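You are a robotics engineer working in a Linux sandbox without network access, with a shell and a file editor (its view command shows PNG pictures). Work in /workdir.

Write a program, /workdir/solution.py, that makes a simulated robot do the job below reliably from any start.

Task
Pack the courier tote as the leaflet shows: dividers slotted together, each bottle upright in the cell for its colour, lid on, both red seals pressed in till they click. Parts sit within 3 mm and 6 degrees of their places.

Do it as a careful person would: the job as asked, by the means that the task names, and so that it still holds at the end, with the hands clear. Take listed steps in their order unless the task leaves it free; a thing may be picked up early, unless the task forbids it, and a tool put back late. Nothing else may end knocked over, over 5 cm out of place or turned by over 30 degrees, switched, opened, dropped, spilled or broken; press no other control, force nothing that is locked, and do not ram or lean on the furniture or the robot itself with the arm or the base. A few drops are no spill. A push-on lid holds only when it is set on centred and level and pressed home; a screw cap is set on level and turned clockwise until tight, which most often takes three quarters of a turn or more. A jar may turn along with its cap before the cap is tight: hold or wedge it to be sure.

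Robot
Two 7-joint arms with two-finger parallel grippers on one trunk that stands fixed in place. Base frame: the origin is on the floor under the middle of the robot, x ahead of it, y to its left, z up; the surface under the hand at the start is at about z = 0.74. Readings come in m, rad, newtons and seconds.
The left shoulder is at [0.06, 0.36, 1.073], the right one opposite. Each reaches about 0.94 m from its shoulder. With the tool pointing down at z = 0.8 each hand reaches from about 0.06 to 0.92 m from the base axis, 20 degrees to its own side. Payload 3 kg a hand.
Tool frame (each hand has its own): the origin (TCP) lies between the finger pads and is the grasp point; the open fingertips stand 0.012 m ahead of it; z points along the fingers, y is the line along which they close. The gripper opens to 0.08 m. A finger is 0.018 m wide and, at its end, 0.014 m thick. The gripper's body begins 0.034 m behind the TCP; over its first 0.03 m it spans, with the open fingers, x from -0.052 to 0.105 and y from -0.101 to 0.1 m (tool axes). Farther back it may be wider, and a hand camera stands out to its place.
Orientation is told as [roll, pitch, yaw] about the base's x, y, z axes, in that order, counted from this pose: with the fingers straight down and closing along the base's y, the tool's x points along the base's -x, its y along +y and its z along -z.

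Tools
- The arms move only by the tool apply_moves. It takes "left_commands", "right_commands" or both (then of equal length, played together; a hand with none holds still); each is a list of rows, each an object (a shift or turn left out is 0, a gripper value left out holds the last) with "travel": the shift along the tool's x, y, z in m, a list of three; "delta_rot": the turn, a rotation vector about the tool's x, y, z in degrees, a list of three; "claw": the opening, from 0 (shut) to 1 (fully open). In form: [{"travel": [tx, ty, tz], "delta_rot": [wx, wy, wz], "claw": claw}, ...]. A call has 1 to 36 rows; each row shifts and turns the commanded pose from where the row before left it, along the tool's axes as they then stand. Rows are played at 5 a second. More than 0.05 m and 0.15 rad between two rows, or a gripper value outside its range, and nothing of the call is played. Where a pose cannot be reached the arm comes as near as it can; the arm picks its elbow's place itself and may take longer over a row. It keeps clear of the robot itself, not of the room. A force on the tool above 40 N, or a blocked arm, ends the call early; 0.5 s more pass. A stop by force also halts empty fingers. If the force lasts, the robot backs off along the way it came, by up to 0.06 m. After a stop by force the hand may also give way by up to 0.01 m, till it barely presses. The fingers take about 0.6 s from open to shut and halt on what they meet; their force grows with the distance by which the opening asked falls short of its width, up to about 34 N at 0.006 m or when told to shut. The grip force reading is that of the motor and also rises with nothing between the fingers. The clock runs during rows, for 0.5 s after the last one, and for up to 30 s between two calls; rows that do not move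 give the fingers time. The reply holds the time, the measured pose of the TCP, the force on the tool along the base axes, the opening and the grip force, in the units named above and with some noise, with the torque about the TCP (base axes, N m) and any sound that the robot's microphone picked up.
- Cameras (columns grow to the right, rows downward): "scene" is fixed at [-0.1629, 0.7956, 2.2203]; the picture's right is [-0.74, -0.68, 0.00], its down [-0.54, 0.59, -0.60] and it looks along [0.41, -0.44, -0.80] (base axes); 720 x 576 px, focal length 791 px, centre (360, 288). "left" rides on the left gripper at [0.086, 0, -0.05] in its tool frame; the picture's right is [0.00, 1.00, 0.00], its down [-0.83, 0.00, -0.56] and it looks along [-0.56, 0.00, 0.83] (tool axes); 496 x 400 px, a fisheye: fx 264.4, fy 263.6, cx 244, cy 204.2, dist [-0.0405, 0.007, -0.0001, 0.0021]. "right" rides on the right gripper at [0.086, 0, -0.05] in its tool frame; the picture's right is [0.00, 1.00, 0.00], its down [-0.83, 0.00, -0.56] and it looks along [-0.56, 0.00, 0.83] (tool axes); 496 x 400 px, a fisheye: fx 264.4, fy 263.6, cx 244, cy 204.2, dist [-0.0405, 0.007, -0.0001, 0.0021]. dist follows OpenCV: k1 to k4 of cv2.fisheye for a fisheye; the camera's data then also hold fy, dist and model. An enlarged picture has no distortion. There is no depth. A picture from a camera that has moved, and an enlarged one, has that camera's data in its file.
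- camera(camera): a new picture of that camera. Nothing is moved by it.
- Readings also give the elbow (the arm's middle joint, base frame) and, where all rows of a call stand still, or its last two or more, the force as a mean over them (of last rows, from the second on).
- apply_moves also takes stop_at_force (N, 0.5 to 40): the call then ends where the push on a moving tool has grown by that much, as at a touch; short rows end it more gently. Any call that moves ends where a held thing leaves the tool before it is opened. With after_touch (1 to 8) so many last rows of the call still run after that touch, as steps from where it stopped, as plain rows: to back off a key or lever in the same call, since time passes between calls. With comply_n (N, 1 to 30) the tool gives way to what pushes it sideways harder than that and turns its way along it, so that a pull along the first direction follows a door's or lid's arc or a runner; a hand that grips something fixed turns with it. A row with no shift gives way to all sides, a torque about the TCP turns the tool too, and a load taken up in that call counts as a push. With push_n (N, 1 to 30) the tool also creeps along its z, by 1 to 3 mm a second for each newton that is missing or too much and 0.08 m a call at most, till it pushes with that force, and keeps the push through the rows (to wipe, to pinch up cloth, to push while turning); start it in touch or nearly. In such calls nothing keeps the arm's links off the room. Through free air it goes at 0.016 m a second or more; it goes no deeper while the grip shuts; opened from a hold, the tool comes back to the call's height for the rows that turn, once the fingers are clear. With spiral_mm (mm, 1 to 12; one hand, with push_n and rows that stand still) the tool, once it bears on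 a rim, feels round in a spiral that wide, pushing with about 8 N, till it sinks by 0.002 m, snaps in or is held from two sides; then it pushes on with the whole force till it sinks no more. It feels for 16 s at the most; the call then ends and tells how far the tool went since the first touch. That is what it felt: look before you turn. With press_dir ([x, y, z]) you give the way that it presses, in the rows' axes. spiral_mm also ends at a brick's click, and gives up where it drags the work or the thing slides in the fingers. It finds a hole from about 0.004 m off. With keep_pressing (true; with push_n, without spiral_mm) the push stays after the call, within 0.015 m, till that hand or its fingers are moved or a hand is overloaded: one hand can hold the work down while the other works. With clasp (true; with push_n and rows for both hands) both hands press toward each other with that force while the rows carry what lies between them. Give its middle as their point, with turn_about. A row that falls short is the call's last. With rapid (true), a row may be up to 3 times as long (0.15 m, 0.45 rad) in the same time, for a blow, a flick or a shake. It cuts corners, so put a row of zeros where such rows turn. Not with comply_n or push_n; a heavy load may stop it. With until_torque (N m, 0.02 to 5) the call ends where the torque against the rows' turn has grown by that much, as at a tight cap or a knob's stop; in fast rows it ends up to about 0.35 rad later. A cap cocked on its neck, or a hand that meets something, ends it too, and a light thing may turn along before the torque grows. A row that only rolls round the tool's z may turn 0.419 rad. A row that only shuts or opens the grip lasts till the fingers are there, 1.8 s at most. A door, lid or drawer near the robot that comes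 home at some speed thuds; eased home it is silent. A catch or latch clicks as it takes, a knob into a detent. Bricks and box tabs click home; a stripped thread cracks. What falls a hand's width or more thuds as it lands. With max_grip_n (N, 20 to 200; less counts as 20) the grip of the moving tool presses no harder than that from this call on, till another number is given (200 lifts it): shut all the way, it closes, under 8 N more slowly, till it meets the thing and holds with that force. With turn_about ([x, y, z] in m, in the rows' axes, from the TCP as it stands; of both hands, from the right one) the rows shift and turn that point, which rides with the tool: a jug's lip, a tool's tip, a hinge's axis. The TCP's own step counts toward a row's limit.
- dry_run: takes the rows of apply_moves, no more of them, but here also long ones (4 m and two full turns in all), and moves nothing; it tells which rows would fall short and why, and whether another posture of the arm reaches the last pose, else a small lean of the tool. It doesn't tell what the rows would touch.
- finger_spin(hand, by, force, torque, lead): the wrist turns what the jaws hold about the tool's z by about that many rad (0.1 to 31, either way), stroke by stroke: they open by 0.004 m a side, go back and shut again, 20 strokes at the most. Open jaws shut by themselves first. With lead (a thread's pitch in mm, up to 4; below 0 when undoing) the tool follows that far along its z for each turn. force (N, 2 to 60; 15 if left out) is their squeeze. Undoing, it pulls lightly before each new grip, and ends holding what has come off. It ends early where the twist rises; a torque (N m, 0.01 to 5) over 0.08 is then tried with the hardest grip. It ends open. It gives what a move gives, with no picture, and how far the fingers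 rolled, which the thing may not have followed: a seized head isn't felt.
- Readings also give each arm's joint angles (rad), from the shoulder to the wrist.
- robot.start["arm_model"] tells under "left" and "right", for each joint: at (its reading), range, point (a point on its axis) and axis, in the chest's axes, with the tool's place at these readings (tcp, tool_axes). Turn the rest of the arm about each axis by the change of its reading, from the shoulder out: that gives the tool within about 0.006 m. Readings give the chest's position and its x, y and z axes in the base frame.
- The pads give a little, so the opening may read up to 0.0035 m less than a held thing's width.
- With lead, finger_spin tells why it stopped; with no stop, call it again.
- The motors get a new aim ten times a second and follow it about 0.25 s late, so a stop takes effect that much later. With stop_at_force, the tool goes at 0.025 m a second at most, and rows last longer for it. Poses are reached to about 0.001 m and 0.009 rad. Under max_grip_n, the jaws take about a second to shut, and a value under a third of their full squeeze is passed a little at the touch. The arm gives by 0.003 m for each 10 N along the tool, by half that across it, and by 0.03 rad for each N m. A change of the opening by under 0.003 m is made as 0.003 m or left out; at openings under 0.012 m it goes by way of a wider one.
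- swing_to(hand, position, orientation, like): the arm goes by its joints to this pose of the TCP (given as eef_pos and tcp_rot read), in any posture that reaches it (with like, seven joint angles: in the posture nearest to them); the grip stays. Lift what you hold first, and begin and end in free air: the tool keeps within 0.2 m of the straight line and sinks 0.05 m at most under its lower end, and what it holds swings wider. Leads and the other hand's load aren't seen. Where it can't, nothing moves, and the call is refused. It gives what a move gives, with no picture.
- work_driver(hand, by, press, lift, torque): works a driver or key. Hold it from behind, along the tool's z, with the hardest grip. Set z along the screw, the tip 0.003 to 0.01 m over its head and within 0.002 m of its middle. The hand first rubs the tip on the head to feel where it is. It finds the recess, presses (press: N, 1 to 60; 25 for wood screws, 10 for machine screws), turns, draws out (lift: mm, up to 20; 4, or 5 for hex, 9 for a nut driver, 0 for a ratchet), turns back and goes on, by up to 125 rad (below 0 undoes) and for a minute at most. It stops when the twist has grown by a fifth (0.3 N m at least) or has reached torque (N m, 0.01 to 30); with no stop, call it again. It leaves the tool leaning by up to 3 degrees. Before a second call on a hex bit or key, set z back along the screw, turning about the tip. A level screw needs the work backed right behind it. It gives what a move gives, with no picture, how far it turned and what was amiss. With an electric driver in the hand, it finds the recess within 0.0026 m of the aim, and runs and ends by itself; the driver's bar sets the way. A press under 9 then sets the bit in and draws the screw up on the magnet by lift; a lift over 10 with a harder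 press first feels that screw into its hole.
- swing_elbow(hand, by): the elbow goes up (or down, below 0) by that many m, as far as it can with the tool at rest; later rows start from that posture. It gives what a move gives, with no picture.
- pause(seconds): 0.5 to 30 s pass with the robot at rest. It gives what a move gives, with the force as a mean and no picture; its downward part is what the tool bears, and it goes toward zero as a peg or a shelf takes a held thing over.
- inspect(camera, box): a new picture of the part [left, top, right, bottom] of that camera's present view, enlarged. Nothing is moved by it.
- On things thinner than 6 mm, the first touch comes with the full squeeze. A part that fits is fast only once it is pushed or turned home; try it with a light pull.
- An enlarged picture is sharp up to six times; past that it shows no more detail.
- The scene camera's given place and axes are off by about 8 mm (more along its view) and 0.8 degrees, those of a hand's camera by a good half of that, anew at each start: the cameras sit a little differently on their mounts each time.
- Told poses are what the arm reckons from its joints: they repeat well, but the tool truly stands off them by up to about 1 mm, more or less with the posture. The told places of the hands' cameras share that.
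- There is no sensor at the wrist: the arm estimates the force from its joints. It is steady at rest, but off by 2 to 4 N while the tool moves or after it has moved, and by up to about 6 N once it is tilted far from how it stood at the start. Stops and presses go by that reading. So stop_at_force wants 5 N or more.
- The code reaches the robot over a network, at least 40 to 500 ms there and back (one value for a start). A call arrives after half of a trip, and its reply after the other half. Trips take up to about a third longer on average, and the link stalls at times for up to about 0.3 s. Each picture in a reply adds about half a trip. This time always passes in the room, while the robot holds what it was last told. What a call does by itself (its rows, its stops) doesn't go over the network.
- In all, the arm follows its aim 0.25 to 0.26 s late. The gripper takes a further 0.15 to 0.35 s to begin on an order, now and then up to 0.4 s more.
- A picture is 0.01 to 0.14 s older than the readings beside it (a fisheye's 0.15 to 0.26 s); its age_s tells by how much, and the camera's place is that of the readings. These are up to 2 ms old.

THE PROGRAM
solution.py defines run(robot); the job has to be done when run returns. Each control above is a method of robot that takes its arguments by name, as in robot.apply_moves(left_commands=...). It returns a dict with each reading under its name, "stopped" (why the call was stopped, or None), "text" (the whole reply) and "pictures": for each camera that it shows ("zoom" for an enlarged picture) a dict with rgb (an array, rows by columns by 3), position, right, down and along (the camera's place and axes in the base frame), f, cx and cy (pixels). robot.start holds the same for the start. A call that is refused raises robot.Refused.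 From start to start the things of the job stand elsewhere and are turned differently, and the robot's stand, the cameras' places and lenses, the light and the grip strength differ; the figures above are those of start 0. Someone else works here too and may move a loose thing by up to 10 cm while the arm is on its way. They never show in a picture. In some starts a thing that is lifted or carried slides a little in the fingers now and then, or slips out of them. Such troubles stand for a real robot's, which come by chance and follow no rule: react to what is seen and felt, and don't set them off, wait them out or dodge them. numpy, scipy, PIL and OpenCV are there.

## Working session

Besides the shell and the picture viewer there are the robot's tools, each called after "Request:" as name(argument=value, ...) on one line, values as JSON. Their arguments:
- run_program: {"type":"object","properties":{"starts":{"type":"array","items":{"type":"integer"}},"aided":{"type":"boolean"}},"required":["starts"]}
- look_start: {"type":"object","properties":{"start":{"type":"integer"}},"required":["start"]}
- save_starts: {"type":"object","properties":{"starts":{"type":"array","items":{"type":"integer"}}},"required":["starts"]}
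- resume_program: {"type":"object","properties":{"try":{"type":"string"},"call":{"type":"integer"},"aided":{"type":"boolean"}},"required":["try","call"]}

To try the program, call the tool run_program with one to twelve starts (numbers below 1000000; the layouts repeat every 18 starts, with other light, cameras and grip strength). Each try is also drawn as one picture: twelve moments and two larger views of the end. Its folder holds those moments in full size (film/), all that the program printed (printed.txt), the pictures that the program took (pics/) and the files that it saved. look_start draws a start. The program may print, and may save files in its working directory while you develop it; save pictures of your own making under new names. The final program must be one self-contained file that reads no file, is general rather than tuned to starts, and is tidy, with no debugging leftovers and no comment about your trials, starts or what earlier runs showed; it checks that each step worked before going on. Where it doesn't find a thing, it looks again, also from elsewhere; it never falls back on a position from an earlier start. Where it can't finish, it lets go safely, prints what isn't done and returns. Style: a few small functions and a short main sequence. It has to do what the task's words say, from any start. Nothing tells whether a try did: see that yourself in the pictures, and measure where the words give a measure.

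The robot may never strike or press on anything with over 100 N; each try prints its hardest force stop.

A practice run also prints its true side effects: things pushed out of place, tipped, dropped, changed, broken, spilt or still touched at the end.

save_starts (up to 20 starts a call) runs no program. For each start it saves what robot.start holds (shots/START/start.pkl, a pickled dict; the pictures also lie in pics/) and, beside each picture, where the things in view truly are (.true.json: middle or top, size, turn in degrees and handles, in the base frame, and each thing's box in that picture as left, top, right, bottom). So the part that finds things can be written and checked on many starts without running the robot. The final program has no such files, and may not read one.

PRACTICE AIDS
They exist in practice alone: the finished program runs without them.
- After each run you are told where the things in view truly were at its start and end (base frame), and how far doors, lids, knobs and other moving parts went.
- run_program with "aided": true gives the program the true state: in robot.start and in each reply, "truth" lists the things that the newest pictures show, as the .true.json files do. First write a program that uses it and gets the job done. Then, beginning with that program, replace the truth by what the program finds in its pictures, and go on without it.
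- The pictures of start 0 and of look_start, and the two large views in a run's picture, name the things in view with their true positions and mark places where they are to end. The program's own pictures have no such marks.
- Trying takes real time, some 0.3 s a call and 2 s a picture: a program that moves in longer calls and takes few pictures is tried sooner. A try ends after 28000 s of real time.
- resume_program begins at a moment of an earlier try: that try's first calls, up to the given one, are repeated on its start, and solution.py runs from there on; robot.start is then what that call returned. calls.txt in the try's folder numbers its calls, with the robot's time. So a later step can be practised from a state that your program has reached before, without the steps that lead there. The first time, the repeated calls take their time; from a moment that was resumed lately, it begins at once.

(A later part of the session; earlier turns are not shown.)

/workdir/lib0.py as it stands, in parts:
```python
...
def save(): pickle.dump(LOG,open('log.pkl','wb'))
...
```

View /workdir/v/a.png

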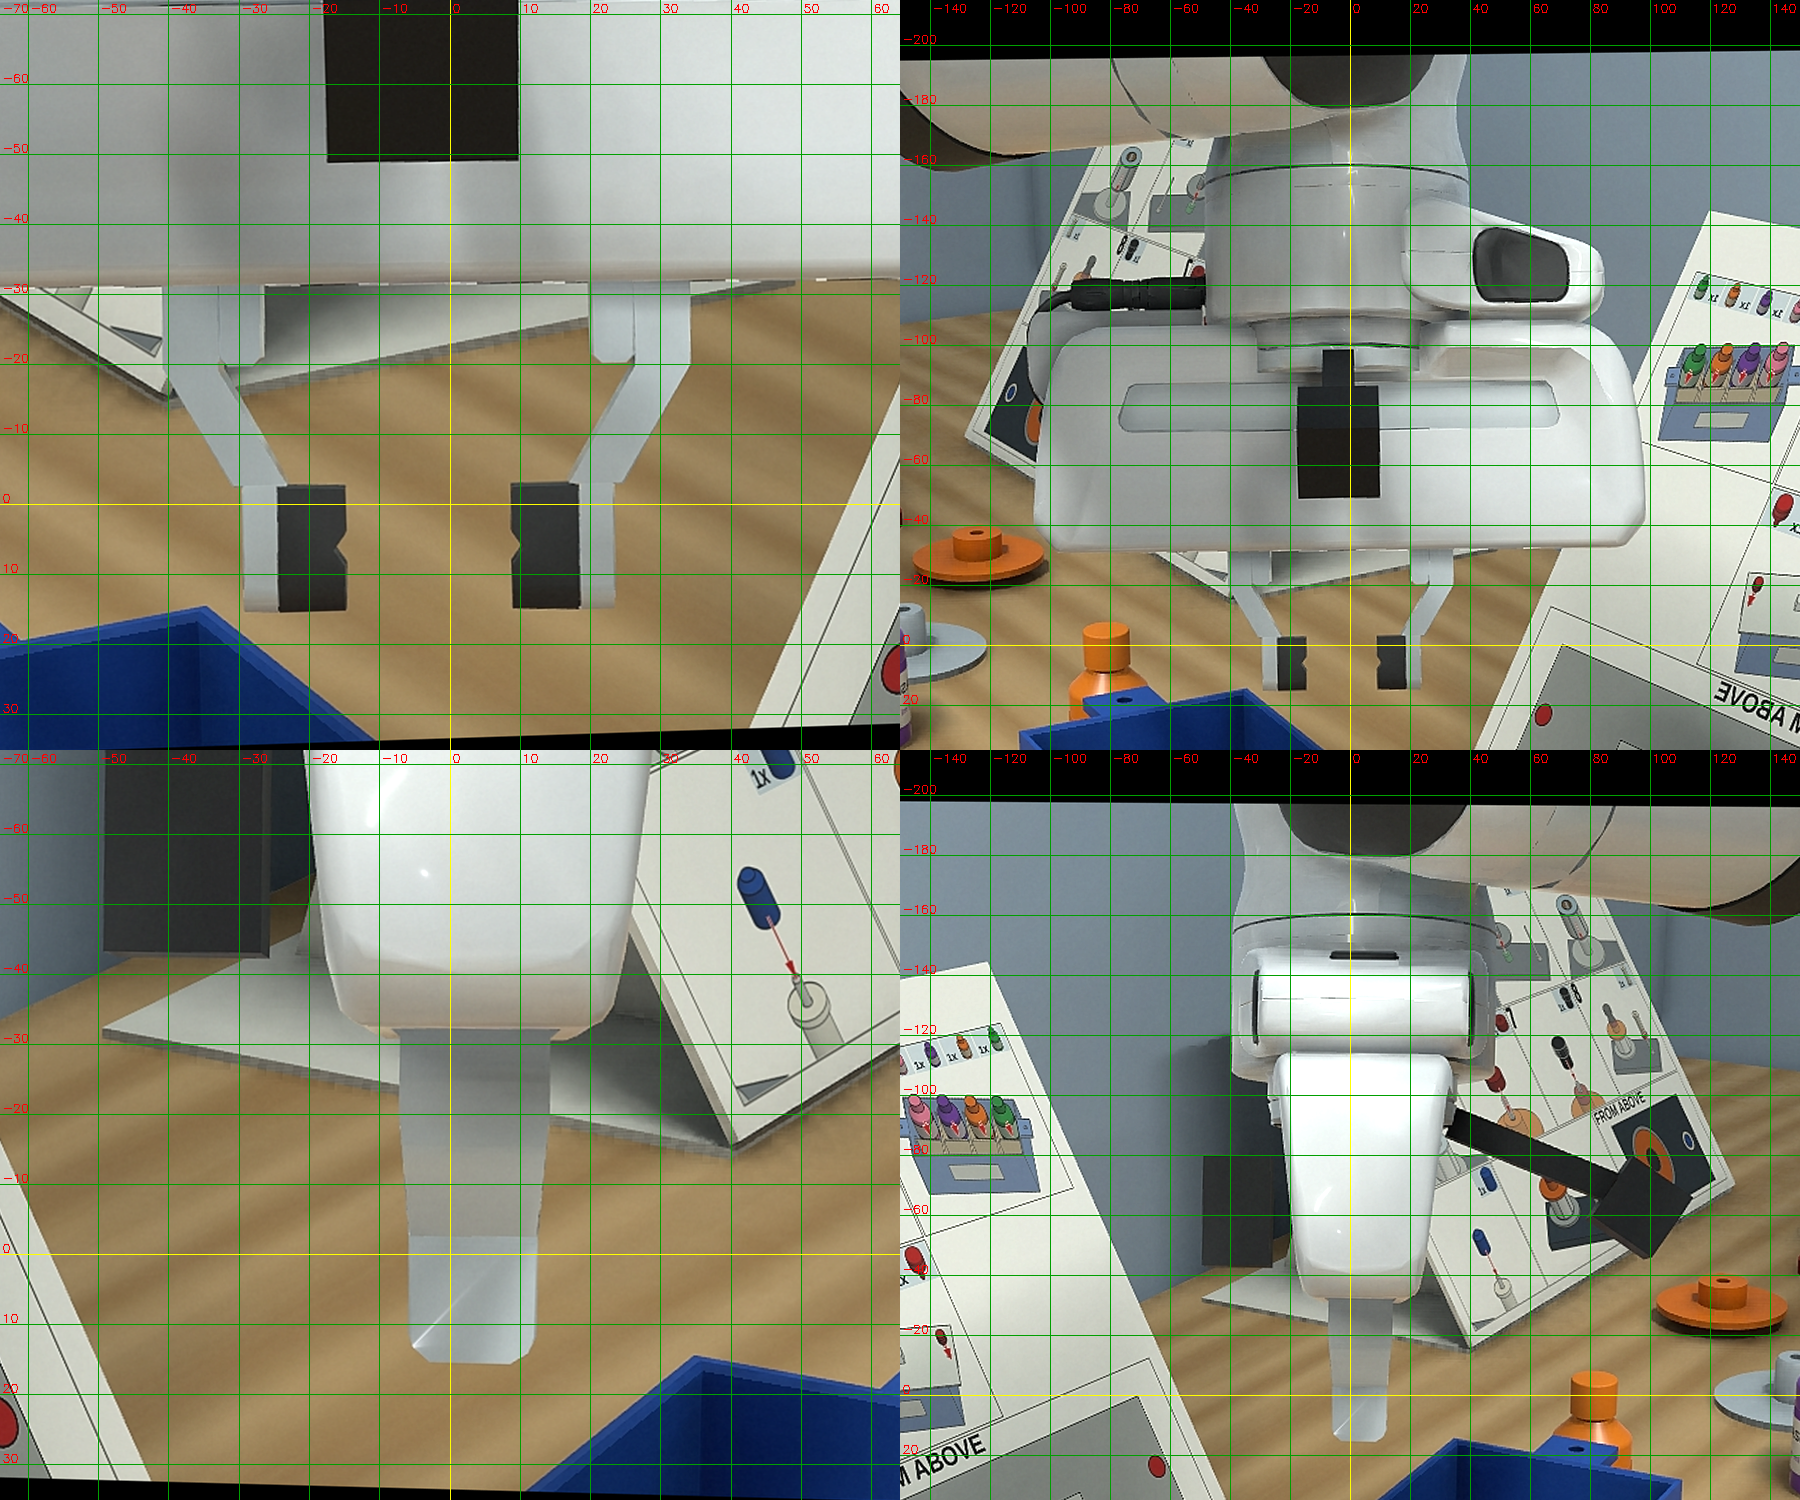

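```bash
cd /workdir; python3 - <<'E'
import pickle,numpy as np,json,cv2
L=pickle.load(open('runs/005_start7/log.pkl','rb'))
for e in L[1:4]: print(e['cam'],e['box'],{k:v for k,v in e['pic'].items() if k!='rgb'}, e['r'])
# colour statistics
import glob
rows={}
for s in range(18):
    d=pickle.load(open(f'shots/{s}/start.pkl','rb'))
    for c in ['left','right']:
        p=d['pictures'][c]; im=cv2.GaussianBlur(p['rgb'].astype('f4'),(0,0),1)+4
        ch=np.dstack([np.log(im[...,0]/im[...,1]),np.log(im[...,2]/im[...,1]),np.log(im.max(2))])
        roi=ch[20:240,80:420].reshape(-1,3); w=roi[(roi[:,0]>0.03)&(roi[:,0]<0.45)&(roi[:,1]<-0.15)&(roi[:,1]>-0.8)]
        wood=np.median(w,0); rows.setdefault('wood',[]).append(wood)
        rows.setdefault('woodspread',[]).append(np.percentile(w,97,axis=0)-np.percentile(w,3,axis=0))
        for t in json.load(open(f'shots/{s}/pics/000_{c}.true.json'))['things']:
            X=np.array(t['centre'])
            n=t['name']
            if 'bottle' in n: X[2]=0.822
            if 'lid' in n: a=np.radians(t['yaw']); X=X+[0.07*np.cos(a),0.07*np.sin(a),-0.01]
            if 'divider' in n: continue
            q=np.array([p['right'],p['down'],p['along']])@(X-p['position']); r=np.hypot(*q[:2]); th=np.arctan2(r,q[2])
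            k=p['dist']; td=th*(1+k[0]*th**2+k[1]*th**4+k[2]*th**6+k[3]*th**8)
            u,v=p['cx']+p['f']*td*q[0]/r,p['cy']+p['fy']*td*q[1]/r
            if 40<u<456 and 10<v<270: rows.setdefault(n,[]).append(ch[int(v),int(u)]-wood)
for n,v in rows.items(): print(n,len(v),np.round(np.percentile(v,[0,10,50,90,100],axis=0).T,2).tolist())
E
```

```text
scene [np.float64(157.59670130274134), np.float64(88.47257616907825), np.float64(457.59670130274134), np.float64(328.47257616907825)] {'position': array([0.2522, 0.7413, 1.2098]), 'right': array([-0.9025, -0.4307,  0.    ]), 'down': array([-0.1629,  0.3413, -0.9257]), 'along': array([ 0.3987, -0.8355, -0.3782]), 'f': 1719.1, 'cx': 485.8, 'cy': 478.8, 'age_s': 0.076} {'stopped': None, '2.40 times; it has an f, cx and cy of its own': ''}
left None {'position': array([0.5877, 0.1574, 1.0057]), 'right': array([ 8.656e-01,  5.006e-01, -6.000e-04]), 'down': array([ 0.4821, -0.8333,  0.2706]), 'along': array([ 0.135 , -0.2346, -0.9627]), 'f': 264.4, 'cx': 244.0, 'cy': 204.2, 'fy': 263.6, 'dist': array([-0.0405,  0.007 , -0.0001,  0.0021]), 'model': 'fisheye', 'age_s': 0.169} {'stopped': None, 'taken': ''}
left [164, 240, 324, 400] {'position': array([0.5877, 0.1574, 1.0057]), 'right': array([ 8.656e-01,  5.006e-01, -6.000e-04]), 'down': array([ 0.4821, -0.8333,  0.2706]), 'along': array([ 0.135 , -0.2346, -0.9626]), 'f': 577.5, 'cx': 247.8, 'cy': -79.1, 'age_s': 0.173} {'stopped': None, '2.18 times; it has an f, cx and cy of its own': ''}
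wood 36 [[0.1, 0.14, 0.17, 0.2, 0.23], [-0.39, -0.38, -0.33, -0.28, -0.23], [4.59, 4.67, 4.84, 5.0, 5.08]]
woodspread 36 [[0.06, 0.07, 0.08, 0.09, 0.1], [0.09, 0.11, 0.13, 0.17, 0.19], [0.61, 0.66, 0.78, 0.92, 1.05]]
tote lid 33 [[-0.33, -0.23, -0.22, -0.21, -0.14], [0.24, 0.32, 0.33, 0.34, 0.55], [-1.35, 0.14, 0.26, 0.36, 0.43]]
red seal 45 [[0.01, 0.13, 0.52, 0.86, 1.1], [-0.07, -0.01, 0.09, 0.22, 0.29], [-0.75, -0.38, -0.17, 0.12, 0.28]]
courier tote 32 [[-0.97, -0.91, -0.8, -0.6, -0.41], [0.87, 0.92, 1.02, 1.09, 1.38], [-1.74, -0.72, -0.25, -0.06, 0.01]]
green bottle 37 [[-1.08, -1.06, -1.02, -0.79, -0.32], [-0.33, -0.26, -0.24, -0.16, -0.02], [-0.62, -0.32, -0.09, 0.14, 0.16]]
orange bottle 37 [[0.28, 0.3, 0.36, 0.39, 0.44], [-0.98, -0.71, -0.58, -0.38, -0.28], [-0.12, 0.03, 0.29, 0.44, 0.48]]
purple bottle 34 [[0.07, 0.18, 0.23, 0.25, 0.32], [0.33, 0.95, 1.08, 1.12, 1.13], [-0.42, -0.3, -0.01, 0.18, 0.23]]
pink bottle 37 [[0.26, 0.27, 0.3, 0.32, 0.35], [0.48, 0.52, 0.53, 0.54, 0.57], [-0.34, -0.01, 0.33, 0.48, 0.5]]
```

```bash
cd /workdir; cat > geo.py <<'E'
import pickle,numpy as np,cv2
from scipy.spatial.transform import Rotation as Rot
from scipy.optimize import least_squares
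from scipy.ndimage import map_coordinates
class V:
    def __init__(s,p):
        s.p=p; s.rgb=p['rgb'].astype('f4'); s.pos=p['position']; s.C=Rot.from_matrix(np.array([p['right'],p['down'],p['along']]).T).as_matrix()
        im=cv2.GaussianBlur(s.rgb,(0,0),0.7)+4
        s.u=np.log(im[...,0]/im[...,1])-0.17; s.v=np.log(im[...,2]/im[...,1])+0.33; s.l=np.log(im.max(2))
    def cam(s,X,m): return ((X-s.pos)@s.C-m[:3])@Rot.from_rotvec(m[3:]).as_matrix()
    def proj(s,X,m):
        q=s.cam(X,m); p=s.p
        if 'dist' in p:
            r=np.hypot(q[...,0],q[...,1])+1e-12; th=np.arctan2(r,q[...,2]); k=p['dist']; g=th*(1+k[0]*th**2+k[1]*th**4+k[2]*th**6+k[3]*th**8)/r
            return np.stack([p['cx']+p['f']*g*q[...,0],p['cy']+p['fy']*g*q[...,1]],-1)-0.5
        return np.stack([p['cx']+p['f']*q[...,0]/q[...,2],p['cy']+p['f']*q[...,1]/q[...,2]],-1)-0.5
def box(x0,x1,y0,y1,z0,z1): return np.array([[x,y,z] for x in(x0,x1) for y in(y0,y1) for z in(z0,z1)])
def ring(r,z,x=0,y=0,n=32):
    a=np.arange(n)*2*np.pi/n; return np.c_[x+r*np.cos(a),y+r*np.sin(a),np.full(n,z)]
def place(P,x,y,a,z=0.74): return P@Rot.from_euler('z',a).as_matrix().T+[x,y,z]
def samples(v,m,pieces,holes=()):
    hs=[];out=[]
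    for P in pieces:
        q=v.cam(P,m); n=(q[:,:2]/q[:,2:]*1000).astype('f4'); hs.append((n,cv2.convexHull(n,returnPoints=False)[:,0]))
    off=np.cumsum([0]+[len(P) for P in pieces])
    for k,(P,(n,h)) in enumerate(zip(pieces,hs)):
        for i,j in zip(h,np.roll(h,-1)):
            L=np.linalg.norm(np.diff(v.proj(P[[i,j]],m),axis=0)); N=max(1,int(L/5))
            for t in (np.arange(N)+.5)/N:
                X=P[i]*(1-t)+P[j]*t; q=v.cam(X,m); nn=q[:2]/q[2]*1000
                if k>=len(pieces)-len(holes): out.append((off[k]+j,off[k]+i,1-t)); continue
                if all(cv2.pointPolygonTest(n2[h2],(float(nn[0]),float(nn[1])),True)<-3000/v.p['f'] for kk,(n2,h2) in enumerate(hs[:len(pieces)-len(holes)]) if kk!=k): out.append((off[k]+i,off[k]+j,t))
    o=np.array(out); return o[:,0].astype(int),o[:,1].astype(int),o[:,2:]
def edges(v,mask,uv,n,rad):
    s=np.arange(-rad-4,rad+4.01,0.5); pts=uv[:,None]+s[None,:,None]*n[:,None]; co=[pts[...,1],pts[...,0]]
    M=map_coordinates(mask.astype('f4'),co,order=1,cval=np.nan)
    k=np.r_[np.ones(5),0,0,0,-np.ones(5)]/5
    sc=np.nan_to_num(np.array([np.correlate(r,k,'same') for r in M]))[:,8:-8]
    sc2=np.array([np.convolve(r,[.25,.5,.25],'same') for r in sc])-0.2*np.abs(s[8:-8])/rad
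    b=sc2.argmax(1); ok=sc[np.arange(len(b)),b]>0.7; d=s[8:-8][b]
    w=np.arange(-3,3.01,0.25)
    for it in range(2):
        pts=uv[:,None]+(d[:,None]+w)[...,None]*n[:,None]
        c=np.stack([map_coordinates(v.rgb[...,k],[pts[...,1],pts[...,0]],order=1,mode='nearest') for k in range(3)],-1)
        a,bb=c[:,:3].mean(1),c[:,-3:].mean(1); e=a-bb
        f=((c-bb[:,None])*e[:,None]).sum(2)/((e*e).sum(1)[:,None]+1e-6)
        d=d+np.clip(np.clip(f[:,4:-4],-.2,1.2).mean(1)*4.25-2.125,-1.5,1.5)
    return uv+d[:,None]*n,ok
def fit(items,x0,free,sig,rads=(12,6,3,2,2),draw=None):
    x=dict(x0)
    def mm(x): return np.array([x['m%d'%i] for i in range(6)])
    for rad in rads:
        obs=[]
        for v,model,mask in items:
            pcs,holes=model(x); i,j,t=samples(v,mm(x),pcs+holes,holes); P=np.vstack(pcs+holes); X=P[i]*(1-t)+P[j]*t
            uv=v.proj(X,mm(x)); tg=v.proj(X+(P[j]-P[i])*1e-3,mm(x))-uv; tg/=np.linalg.norm(tg,axis=1)[:,None]; n=np.c_[tg[:,1],-tg[:,0]]
            tgt,ok=edges(v,mask(v),uv,n,rad*max(1,v.p['f']/350)//1); obs.append((v,model,i[ok],j[ok],t[ok],tgt[ok],n[ok],len(ok)))
        def parts(z):
            y=dict(x); y.update(zip(free,z)); R=[]
            for v,model,i,j,t,tgt,n,_ in obs:
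                a,b=model(y); P=np.vstack(a+b); R.append(((v.proj(P[i]*(1-t)+P[j]*t,mm(y))-tgt)*n).sum(1))
            return R
        z0=np.array([x0[k] for k in free])
        r=least_squares(lambda z:np.r_[np.concatenate(parts(z)),(z-z0)/np.array([sig.get(k,1) for k in free])*0.3],[x[k] for k in free],loss='cauchy',f_scale=0.4 if rad<5 else 2,x_scale=1e-3)
        x.update(zip(free,r.x))
    print([(len(R),o[-1],round(float(np.median(np.abs(R))),2)) for R,o in zip(parts(r.x),obs) if len(R)])
    if draw:
        ims=[]
        for (v,model,i,j,t,tgt,n,_),R in zip(obs,parts(r.x)):
            im=cv2.resize(v.p['rgb'][...,::-1],None,fx=1,fy=1).copy()
            for a,b,e in zip(tgt,n,R): cv2.line(im,tuple(np.round(a*16).astype(int)),tuple(np.round((a-b*e*15)*16).astype(int)),(0,255,255),1,cv2.LINE_AA,4)
            ims.append(cv2.copyMakeBorder(im,0,496-im.shape[0],0,0,0))
        while len(ims)%4: ims.append(ims[0]*0)
        cv2.imwrite(draw,np.vstack([np.hstack(ims[k:k+4]) for k in range(0,len(ims),4)]))
    return x
def tote(x):
    return [place(p,x['tx'],x['ty'],x['ta'],x['z']) for p in [box(-x['L'],x['L'],-x['W'],x['W'],0,x['H'])]+[box(s*x['L'],s*x['TL'],-x['TW'],x['TW'],x['H']-x['TT'],x['H']) for s in(1,-1)]],[]
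def lid(x):
    f=lambda p:place(p,x['lx'],x['ly'],x['la'],x['z'])
    return [f(box(-x['LL'],x['LL'],-x['LW'],x['LW'],x['LT']-1e-4,x['LT']))],[f(ring(x['hr'],x['LT'],s*x['hx'],n=12)) for s in(1,-1)]
blue=lambda v:(v.v>0.55)&(v.u<-0.38)
grey=lambda v:(v.v>0.2)&(v.v<0.5)&(v.u<-0.1)&(v.u>-0.35)&(v.l>4.4)
if __name__=='__main__':
    L=pickle.load(open('runs/004_start7/log.pkl','rb'))
    x=dict(tx=.628,ty=.002,ta=np.radians(-86),z=.74,L=.101,W=.051,H=.098,TL=.124,TW=.015,TT=.004,lx=.755,ly=.02,la=-np.pi/2,LL=.124,LW=.051,LT=.003,hr=.0035,hx=.113,**{'m%d'%i:0 for i in range(6)})
    M=['m%d'%i for i in range(6)]; sig={k:(.004 if i<3 else .007) for i,k in enumerate(M)}
    T=[(V(e['pic']),tote,blue) for e in L if e['tag'] in('tote',)]; TF=[(V(e['pic']),tote,blue) for e in L if e['tag'] in('tote_f',)]
    Ld=[(V(e['pic']),lid,grey) for e in L if e['tag'] in('lid',)]
    sh=lambda x,ks:print({k:round(x[k]*1000,2) for k in ks})
    for its in (T,TF,T[:3],T[3:]):
        F=M+['tx','ty','ta']; y=fit(its,x,F,sig); sh(y,F)
    F=M+['tx','ty','ta','L','W','H','TL','TW','TT','lx','ly','la','LL','LW','hr','hx']; y=fit(T+Ld+[(V(e['pic']),tote,blue) for e in L if e['tag'] in('tab',)],y,F,sig,draw='v/a.png'); sh(y,F)
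    pickle.dump(y,open('v/y.pkl','wb'))
E
time python3 geo.py
```

```text
[(165, 165, 0.37), (103, 156, 0.23), (158, 158, 0.26), (128, 147, 0.42), (152, 156, 0.33), (132, 149, 0.63)]
{'m0': np.float64(1.03), 'm1': np.float64(-5.76), 'm2': np.float64(5.15), 'm3': np.float64(6.35), 'm4': np.float64(-4.89), 'm5': np.float64(24.96), 'tx': np.float64(629.31), 'ty': np.float64(1.45), 'ta': np.float64(-1527.47)}
[(136, 136, 0.38), (86, 131, 0.25), (131, 131, 0.17), (109, 122, 0.4), (128, 131, 0.41), (108, 122, 0.58)]
{'m0': np.float64(2.85), 'm1': np.float64(-5.23), 'm2': np.float64(4.19), 'm3': np.float64(7.16), 'm4': np.float64(-10.28), 'm5': np.float64(34.48), 'tx': np.float64(629.41), 'ty': np.float64(1.34), 'ta': np.float64(-1538.52)}
[(165, 165, 0.33), (103, 156, 0.14), (158, 158, 0.21)]
{'m0': np.float64(1.68), 'm1': np.float64(-6.98), 'm2': np.float64(5.67), 'm3': np.float64(2.1), 'm4': np.float64(-7.6), 'm5': np.float64(20.46), 'tx': np.float64(629.13), 'ty': np.float64(1.42), 'ta': np.float64(-1522.69)}
[(127, 146, 0.35), (146, 156, 0.22), (129, 148, 0.42)]
{'m0': np.float64(-0.74), 'm1': np.float64(-5.23), 'm2': np.float64(4.38), 'm3': np.float64(6.78), 'm4': np.float64(3.45), 'm5': np.float64(34.15), 'tx': np.float64(629.35), 'ty': np.float64(1.55), 'ta': np.float64(-1532.97)}
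[(166, 166, 0.43), (104, 158, 0.2), (158, 158, 0.18), (124, 145, 0.23), (155, 155, 0.28), (129, 146, 0.35), (56, 238, 0.05), (157, 177, 0.11), (157, 177, 0.1), (156, 1475, 0.11)]
{'m0': np.float64(1.25), 'm1': np.float64(-8.16), 'm2': np.float64(10.33), 'm3': np.float64(3.49), 'm4': np.float64(-6.52), 'm5': np.float64(0.36), 'tx': np.float64(629.14), 'ty': np.float64(1.64), 'ta': np.float64(-1502.76), 'L': np.float64(100.85), 'W': np.float64(50.21), 'H': np.float64(94.34), 'TL': np.float64(123.59), 'TW': np.float64(14.71), 'TT': np.float64(5.44), 'lx': np.float64(756.62), 'ly': np.float64(20.28), 'la': np.float64(-1569.96), 'LL': np.float64(124.35), 'LW': np.float64(51.53), 'hr': np.float64(3.72), 'hx': np.float64(113.15)}
real	0m4.080s
user	0m5.223s
sys	0m0.248s
```

View /workdir/v/a.png

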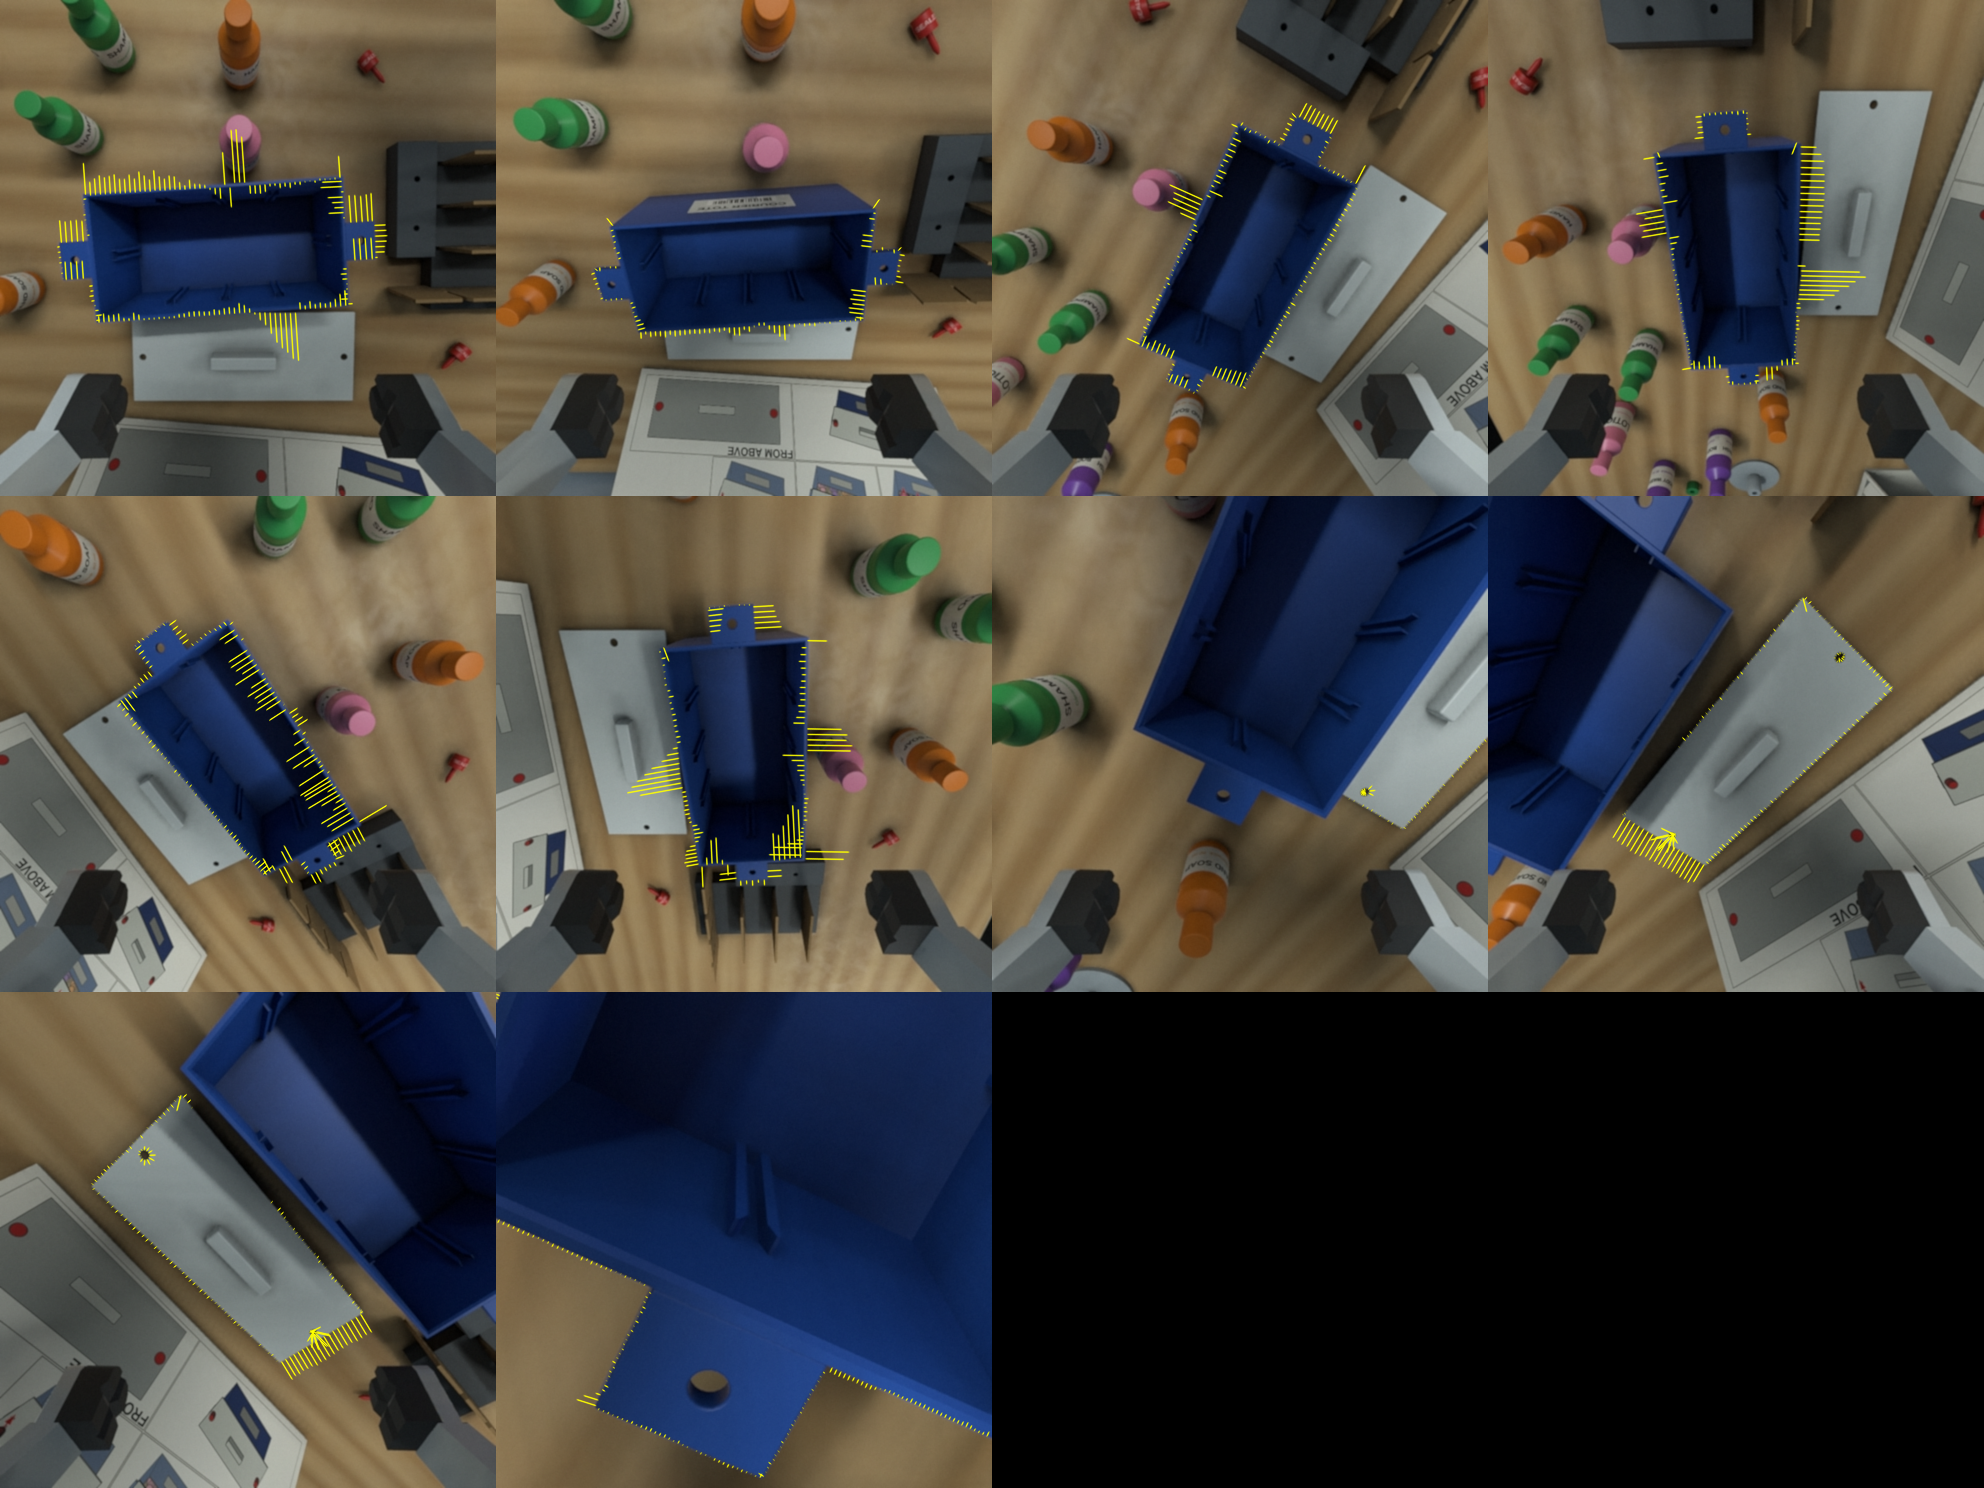

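```bash
cd /workdir; python3 - <<'E'
s=open('geo.py').read()
s=s.replace("def mm(x): return np.array([x['m%d'%i] for i in range(6)])","def mm(x,v): return np.array([x['m%d'%i]+x.get('v%s_%d'%(v.id,i),0) for i in range(6)]+[x.get('fs',0),x.get('cx',0),x.get('cy',0)])")
s=s.replace("mm(x))","mm(x,v))").replace("mm(x),","mm(x,v),").replace("mm(y))","mm(y,v))")
s=s.replace("def __init__(s,p):\n        s.p=p;","def __init__(s,p,id=0):\n        s.id=id; s.p=p;")
s=s.replace("@Rot.from_rotvec(m[3:]).as_matrix()","@Rot.from_rotvec(m[3:6]).as_matrix()*[1+m[6],1+m[6],1]")
s=s[:s.index("if __name__")]
open('geo.py','w').write(s)
E
cat > g1.py <<'E'
from geo import *
L=pickle.load(open('runs/004_start7/log.pkl','rb'))
x=dict(tx=.629,ty=.002,ta=np.radians(-86),z=.74,L=.101,W=.051,H=.098,TL=.124,TW=.015,TT=.005,lx=.756,ly=.02,la=-np.pi/2,LL=.124,LW=.051,LT=.003,hr=.0035,hx=.113,fs=0,m0=.001,m1=-.006,m2=.005,m3=0,m4=0,m5=0)
M=['m%d'%i for i in range(6)]; sig={k:(.004 if i<3 else .007) for i,k in enumerate(M)}
vs=[V(e['pic'],k) for k,e in enumerate(L) if e['tag'] in('tote','lid')]
its=[(v,tote,blue) for v in vs]+[(v,lid,grey) for v in vs]
PV=['v%d_%d'%(v.id,i) for v in vs for i in range(6)]
for k in PV: x[k]=0; sig[k]=.0005 if int(k[-1])<3 else .001
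sh=lambda x,ks:print({k:round(float(x[k])*1000,2) for k in ks})
F=M+['tx','ty','ta','L','W','H','TL','TW','TT','lx','ly','la','LL','LW','hr','hx','fs']
y=fit(its,x,F+PV,sig,rads=(12,6,3,2),draw='v/a.png'); sh(y,F)
for v in vs: print(v.id,[round(y['v%d_%d'%(v.id,i)]*1000,1) for i in range(6)])
pickle.dump(y,open('v/y.pkl','wb'))
E
time python3 g1.py
```

```text
[(165, 165, 0.28), (103, 156, 0.12), (157, 157, 0.11), (128, 147, 0.18), (153, 154, 0.24), (132, 147, 0.35), (198, 473, 0.06), (109, 265, 0.11), (118, 307, 0.16), (122, 147, 0.09), (64, 127, 0.04), (108, 144, 0.06), (136, 154, 0.05), (92, 136, 0.05), (131, 144, 0.09), (56, 242, 0.05), (158, 177, 0.05), (157, 177, 0.07)]
{'m0': 0.36, 'm1': -8.01, 'm2': 11.44, 'm3': 4.33, 'm4': -5.22, 'm5': 0.93, 'tx': 628.71, 'ty': 1.16, 'ta': -1502.76, 'L': 101.15, 'W': 50.59, 'H': 93.39, 'TL': 124.22, 'TW': 14.73, 'TT': 5.14, 'lx': 755.73, 'ly': 19.88, 'la': -1569.79, 'LL': 125.04, 'LW': 51.43, 'hr': 3.56, 'hx': 113.77, 'fs': -5.85}
2 [np.float64(0.1), np.float64(0.1), np.float64(0.3), np.float64(0.0), np.float64(0.1), np.float64(-0.2)]
4 [np.float64(0.0), np.float64(0.1), np.float64(-0.2), np.float64(3.7), np.float64(0.3), np.float64(0.0)]
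6 [np.float64(0.3), np.float64(0.2), np.float64(0.0), np.float64(-0.5), np.float64(-2.3), np.float64(-0.8)]
8 [np.float64(-0.0), np.float64(-0.2), np.float64(-0.2), np.float64(-0.2), np.float64(-0.2), np.float64(-2.1)]
10 [np.float64(-0.5), np.float64(0.0), np.float64(-0.1), np.float64(3.6), np.float64(4.1), np.float64(2.1)]
12 [np.float64(-0.0), np.float64(0.2), np.float64(-0.9), np.float64(4.2), np.float64(4.6), np.float64(1.3)]
16 [np.float64(-0.3), np.float64(-0.1), np.float64(1.4), np.float64(-2.1), np.float64(-0.6), np.float64(1.0)]
17 [np.float64(-0.1), np.float64(-0.1), np.float64(0.3), np.float64(2.4), np.float64(1.1), np.float64(-1.3)]
18 [np.float64(0.6), np.float64(-1.7), np.float64(0.0), np.float64(-0.8), np.float64(-0.9), np.float64(0.2)]
real	0m12.510s
user	0m20.182s
sys	0m0.160s
```

```bash
cd /workdir; sed -i "s/'W','H','TL'/'W','LT','TL'/; s/LT=.003/LT=.007/; s/round(y\['v%d_%d'%(v.id,i)\]\*1000,1)/round(float(y['v%d_%d'%(v.id,i)])*1000,1)/" g1.py; time python3 g1.py; cd runs/004_start7/pics; python3 - <<'E'
from PIL import Image
a=Image.open('002_zoom.png').crop((300,300,620,520)).resize((960,660),Image.LANCZOS)
b=Image.open('../../003_start7/pics/013_zoom.png').crop((160,0,480,220)).resize((960,660),Image.LANCZOS)
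S=Image.new('RGB',(1920,660)); S.paste(a,(0,0)); S.paste(b,(960,0)); S.save('/workdir/v/b.png')
E
```

```text
[(165, 165, 0.31), (103, 156, 0.11), (157, 157, 0.12), (128, 147, 0.17), (156, 156, 0.33), (131, 148, 0.31), (198, 472, 0.06), (105, 264, 0.1), (112, 302, 0.19), (122, 147, 0.07), (65, 127, 0.04), (108, 144, 0.06), (136, 154, 0.05), (92, 136, 0.06), (131, 144, 0.09), (56, 242, 0.05), (158, 177, 0.08), (157, 177, 0.09)]
{'m0': 0.45, 'm1': -6.5, 'm2': 5.95, 'm3': 5.33, 'm4': -5.83, 'm5': 2.21, 'tx': 628.76, 'ty': 0.97, 'ta': -1503.75, 'L': 101.19, 'W': 50.56, 'LT': 7.76, 'TL': 124.3, 'TW': 14.7, 'TT': 5.07, 'lx': 755.53, 'ly': 19.39, 'la': -1570.33, 'LL': 124.85, 'LW': 51.31, 'hr': 3.55, 'hx': 113.59, 'fs': -1.26}
2 [0.2, -1.0, 0.1, -0.7, -0.5, -0.3]
4 [-0.0, 0.4, -0.1, 2.3, 0.0, -0.3]
6 [0.4, -0.3, 0.0, -2.7, -2.7, -1.2]
8 [0.1, -0.2, 0.3, -3.5, -0.1, -2.5]
10 [-0.5, 0.0, -0.3, 2.9, 4.2, 1.9]
12 [-0.1, 0.3, -0.7, 2.8, 5.0, 1.4]
16 [-0.5, 0.0, 2.1, -3.8, 0.4, 0.5]
17 [-0.1, 0.2, 1.0, -0.0, 0.2, -2.3]
18 [0.6, -0.0, -0.3, 3.7, -0.3, 1.0]
real	0m9.518s
user	0m15.434s
sys	0m0.143s
```

View /workdir/v/b.png

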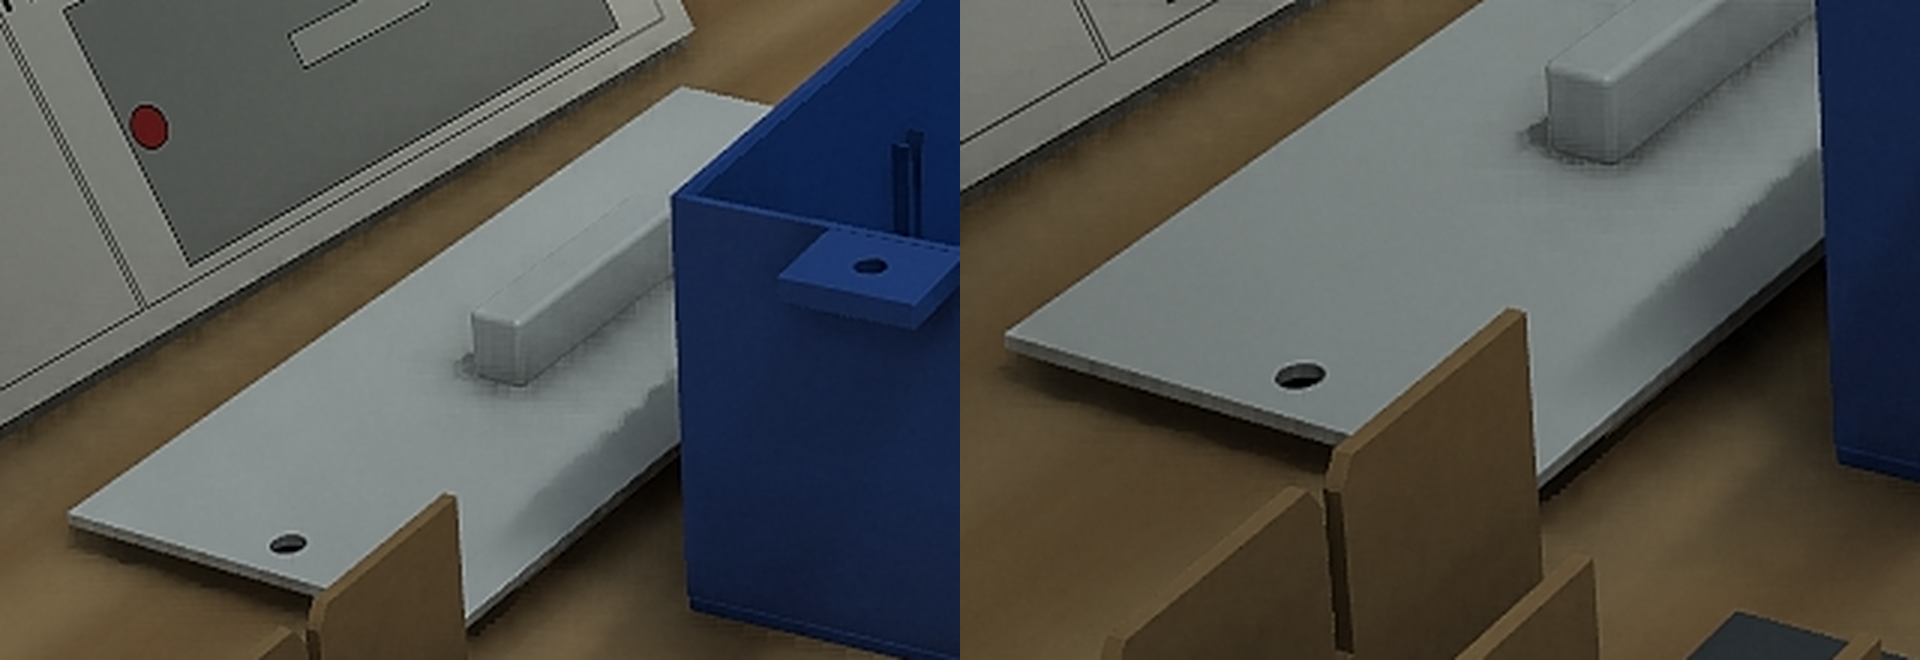

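```bash
cd /workdir; cat > g2.py <<'E'
import geo
from geo import *
L=pickle.load(open('runs/004_start7/log.pkl','rb'))
AM=pickle.load(open('shots/7/start.pkl','rb'))['arm_model']['left']
def screws(q):
    R=np.eye(3); t=np.zeros(3); out=[]
    for a,p,q0,qq in zip(np.array(AM['axis']),np.array(AM['point']),AM['at'],q):
        w=R@a; c=R@p+t; out.append((w,c+[0,0,1.073])); Q=Rot.from_rotvec(w*(qq-q0)).as_matrix(); R=Q@R; t=Q@(t-c)+c
    return out
y=pickle.load(open('v/y.pkl','rb'))
x={k:v for k,v in y.items() if k[0]!='v'}
x.update(L=.101,W=.0508,TL=.124,LL=.124,LW=.051,LT=.008,fs=0)
def lid(x):
    f=lambda p:place(p,x['lx'],x['ly'],x['la'],x['z'])
    return [f(box(-x['LL'],x['LL'],-x['LW'],x['LW'],x['LT']-1e-4,x['LT']))],[f(ring(x['hr'],x['LT'],s*x['hx'],n=12)) for s in(1,-1)]
M=['m%d'%i for i in range(6)]; sig={k:(.004 if i<3 else .007) for i,k in enumerate(M)}
vs=[V(e['pic'],k) for k,e in enumerate(L) if e['tag'] in('tote','lid')]
its=[(v,tote,blue) for v in vs]+[(v,lid,grey) for v in vs]
PV=['v%d_%d'%(v.id,i) for v in vs for i in range(6)]
for k in PV: x[k]=0; sig[k]=.003 if int(k[-1])<3 else .01
F=['L','W','TL','TW','TT','lx','ly','la','LL','LW','hr','hx','LT']
F=['W','TL','TW','TT','lx','ly','la','LL','LW','hr','hx','LT']
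y=fit(its,x,F+PV,sig,rads=(6,3,2)); print({k:round(float(y[k])*1000,2) for k in F})
A=[];b=[];W=[]
for v in vs:
    d=np.array([y['v%d_%d'%(v.id,i)]+y['m%d'%i] for i in range(6)]); q=L[v.id]['prev']['left_joint angles']
    print(v.id,np.round(d*1000,1),q)
    cols=[np.r_[np.cross(w,v.pos-c)@v.C,w@v.C] for w,c in screws(q)]
    base=[np.r_[e@v.C,0,0,0] for e in np.eye(3)[:2]]+[np.r_[np.cross([0,0,1],v.pos-[.63,0,.8])@v.C,np.array([0,0,1])@v.C]]
    J=np.c_[np.eye(6),np.array(base).T,np.array(cols).T]
    # express as shift at the scene point 0.25 ahead + rotation
    T=np.eye(6); T[0,4]=.25; T[1,3]=-.25; T[3:,3:]*=0.1
    A.append(T@J); b.append(T@d)
A=np.vstack(A); b=np.concatenate(b)
for n,s in((9,1),(16,.002),(16,.01)):
    pr=np.r_[[.005]*3,[.008]*3,1,1,1,[s]*7][:n]
    z=np.linalg.lstsq(np.vstack([A[:,:n]/.0002,np.diag(1/pr)]),np.r_[b/.0002,np.zeros(n)],rcond=None)[0]
    print(n,np.round(z*1000,1)); r=(A[:,:n]@z-b).reshape(-1,6); print(np.round(r.std(0)*1000,2))
print(np.round(r*1000,2))
E
time python3 g2.py
```

```text
[(165, 165, 0.32), (103, 156, 0.13), (157, 157, 0.12), (128, 147, 0.18), (153, 156, 0.29), (131, 148, 0.31), (198, 472, 0.07), (107, 264, 0.11), (115, 302, 0.18), (122, 147, 0.09), (65, 127, 0.05), (108, 144, 0.06), (136, 154, 0.06), (92, 136, 0.09), (131, 144, 0.1), (56, 242, 0.05), (158, 177, 0.08), (157, 177, 0.1)]
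{'W': 50.44, 'TL': 124.11, 'TW': 14.66, 'TT': 5.12, 'lx': 755.24, 'ly': 19.18, 'la': -1569.74, 'LL': 124.72, 'LW': 51.2, 'hr': 3.55, 'hx': 113.49, 'LT': 7.29}
2 [ 1.1 -7.1  6.3  6.3 -8.2  2. ] [0.375, 1.112, 0.18, 0.515, 0.086, 1.99, 0.511]
4 [ 0.7 -5.4  6.  10.2 -6.8  1.9] [0.419, 0.44, 0.176, 1.649, 0.028, 1.206, 0.571]
6 [  1.5  -7.    6.2   2.2 -10.9   0.5] [0.428, 0.661, 0.253, 1.281, -0.29, 1.546, -0.34]
8 [ 0.8 -7.   6.5  0.5 -7.3 -1.2] [0.264, 0.461, 0.339, 1.646, -0.318, 1.175, -0.85]
10 [ 0.5 -4.3  4.  15.  -0.5  6.6] [0.475, 0.45, 0.072, 1.656, 0.26, 1.045, 1.452]
12 [-0.2 -5.7  5.1  9.9  1.4  5.3] [0.607, 0.463, -0.031, 1.662, 0.201, 0.93, 2.035]
16 [ 0.3 -6.6  8.1  1.7 -7.8  2.5] [0.642, 1.236, 0.206, 0.496, -0.272, 1.674, -0.286]
17 [ 0.4 -6.3  7.3  5.8 -7.3 -1.2] [0.354, 0.888, 0.18, 1.079, -0.215, 1.351, -0.33]
18 [ 1.3 -6.4  6.  11.  -6.3  3.2] [0.454, 0.871, 0.012, 1.122, 0.176, 1.196, 1.267]
9 [ 1.2 -5.9  6.3  6.9 -5.7  1.6 -0.7 -0.9 -0.6]
[0.2  0.4  0.95 0.46 0.37 0.25]
16 [ 1.3 -5.8  5.1  5.9 -4.4  5.6 -0.7 -0.3 -0.5  0.   3.2 -1.7 -2.3  6.1
 -0.7 -0.4]
[0.33 0.39 0.84 0.22 0.15 0.23]
16 [ 1.  -5.7  4.9  5.7 -1.8  2.9 -0.8 -0.4 -0.6  0.   4.1 -2.5 -3.1  7.2
 -0.7 -4.9]
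[0.39 0.39 0.81 0.2  0.14 0.23]
[[-0.58  0.22 -0.17  0.22 -0.08  0.31]
 [ 0.12 -0.19 -0.12 -0.08  0.02 -0.18]
 [-0.23  0.48  0.48  0.18  0.15  0.09]
 [ 0.57  0.44  0.03  0.02  0.1   0.13]
 [-0.51 -0.38  1.64 -0.41 -0.18 -0.47]
 [ 0.24 -0.29  0.51 -0.03 -0.12 -0.22]
 [-0.3  -0.69 -1.44  0.31 -0.1   0.11]
 [ 0.27  0.09 -0.81 -0.14 -0.03  0.23]
 [ 0.41  0.34 -0.12 -0.07  0.26 -0.03]]
real	0m7.051s
user	0m11.655s
sys	0m0.096s
```

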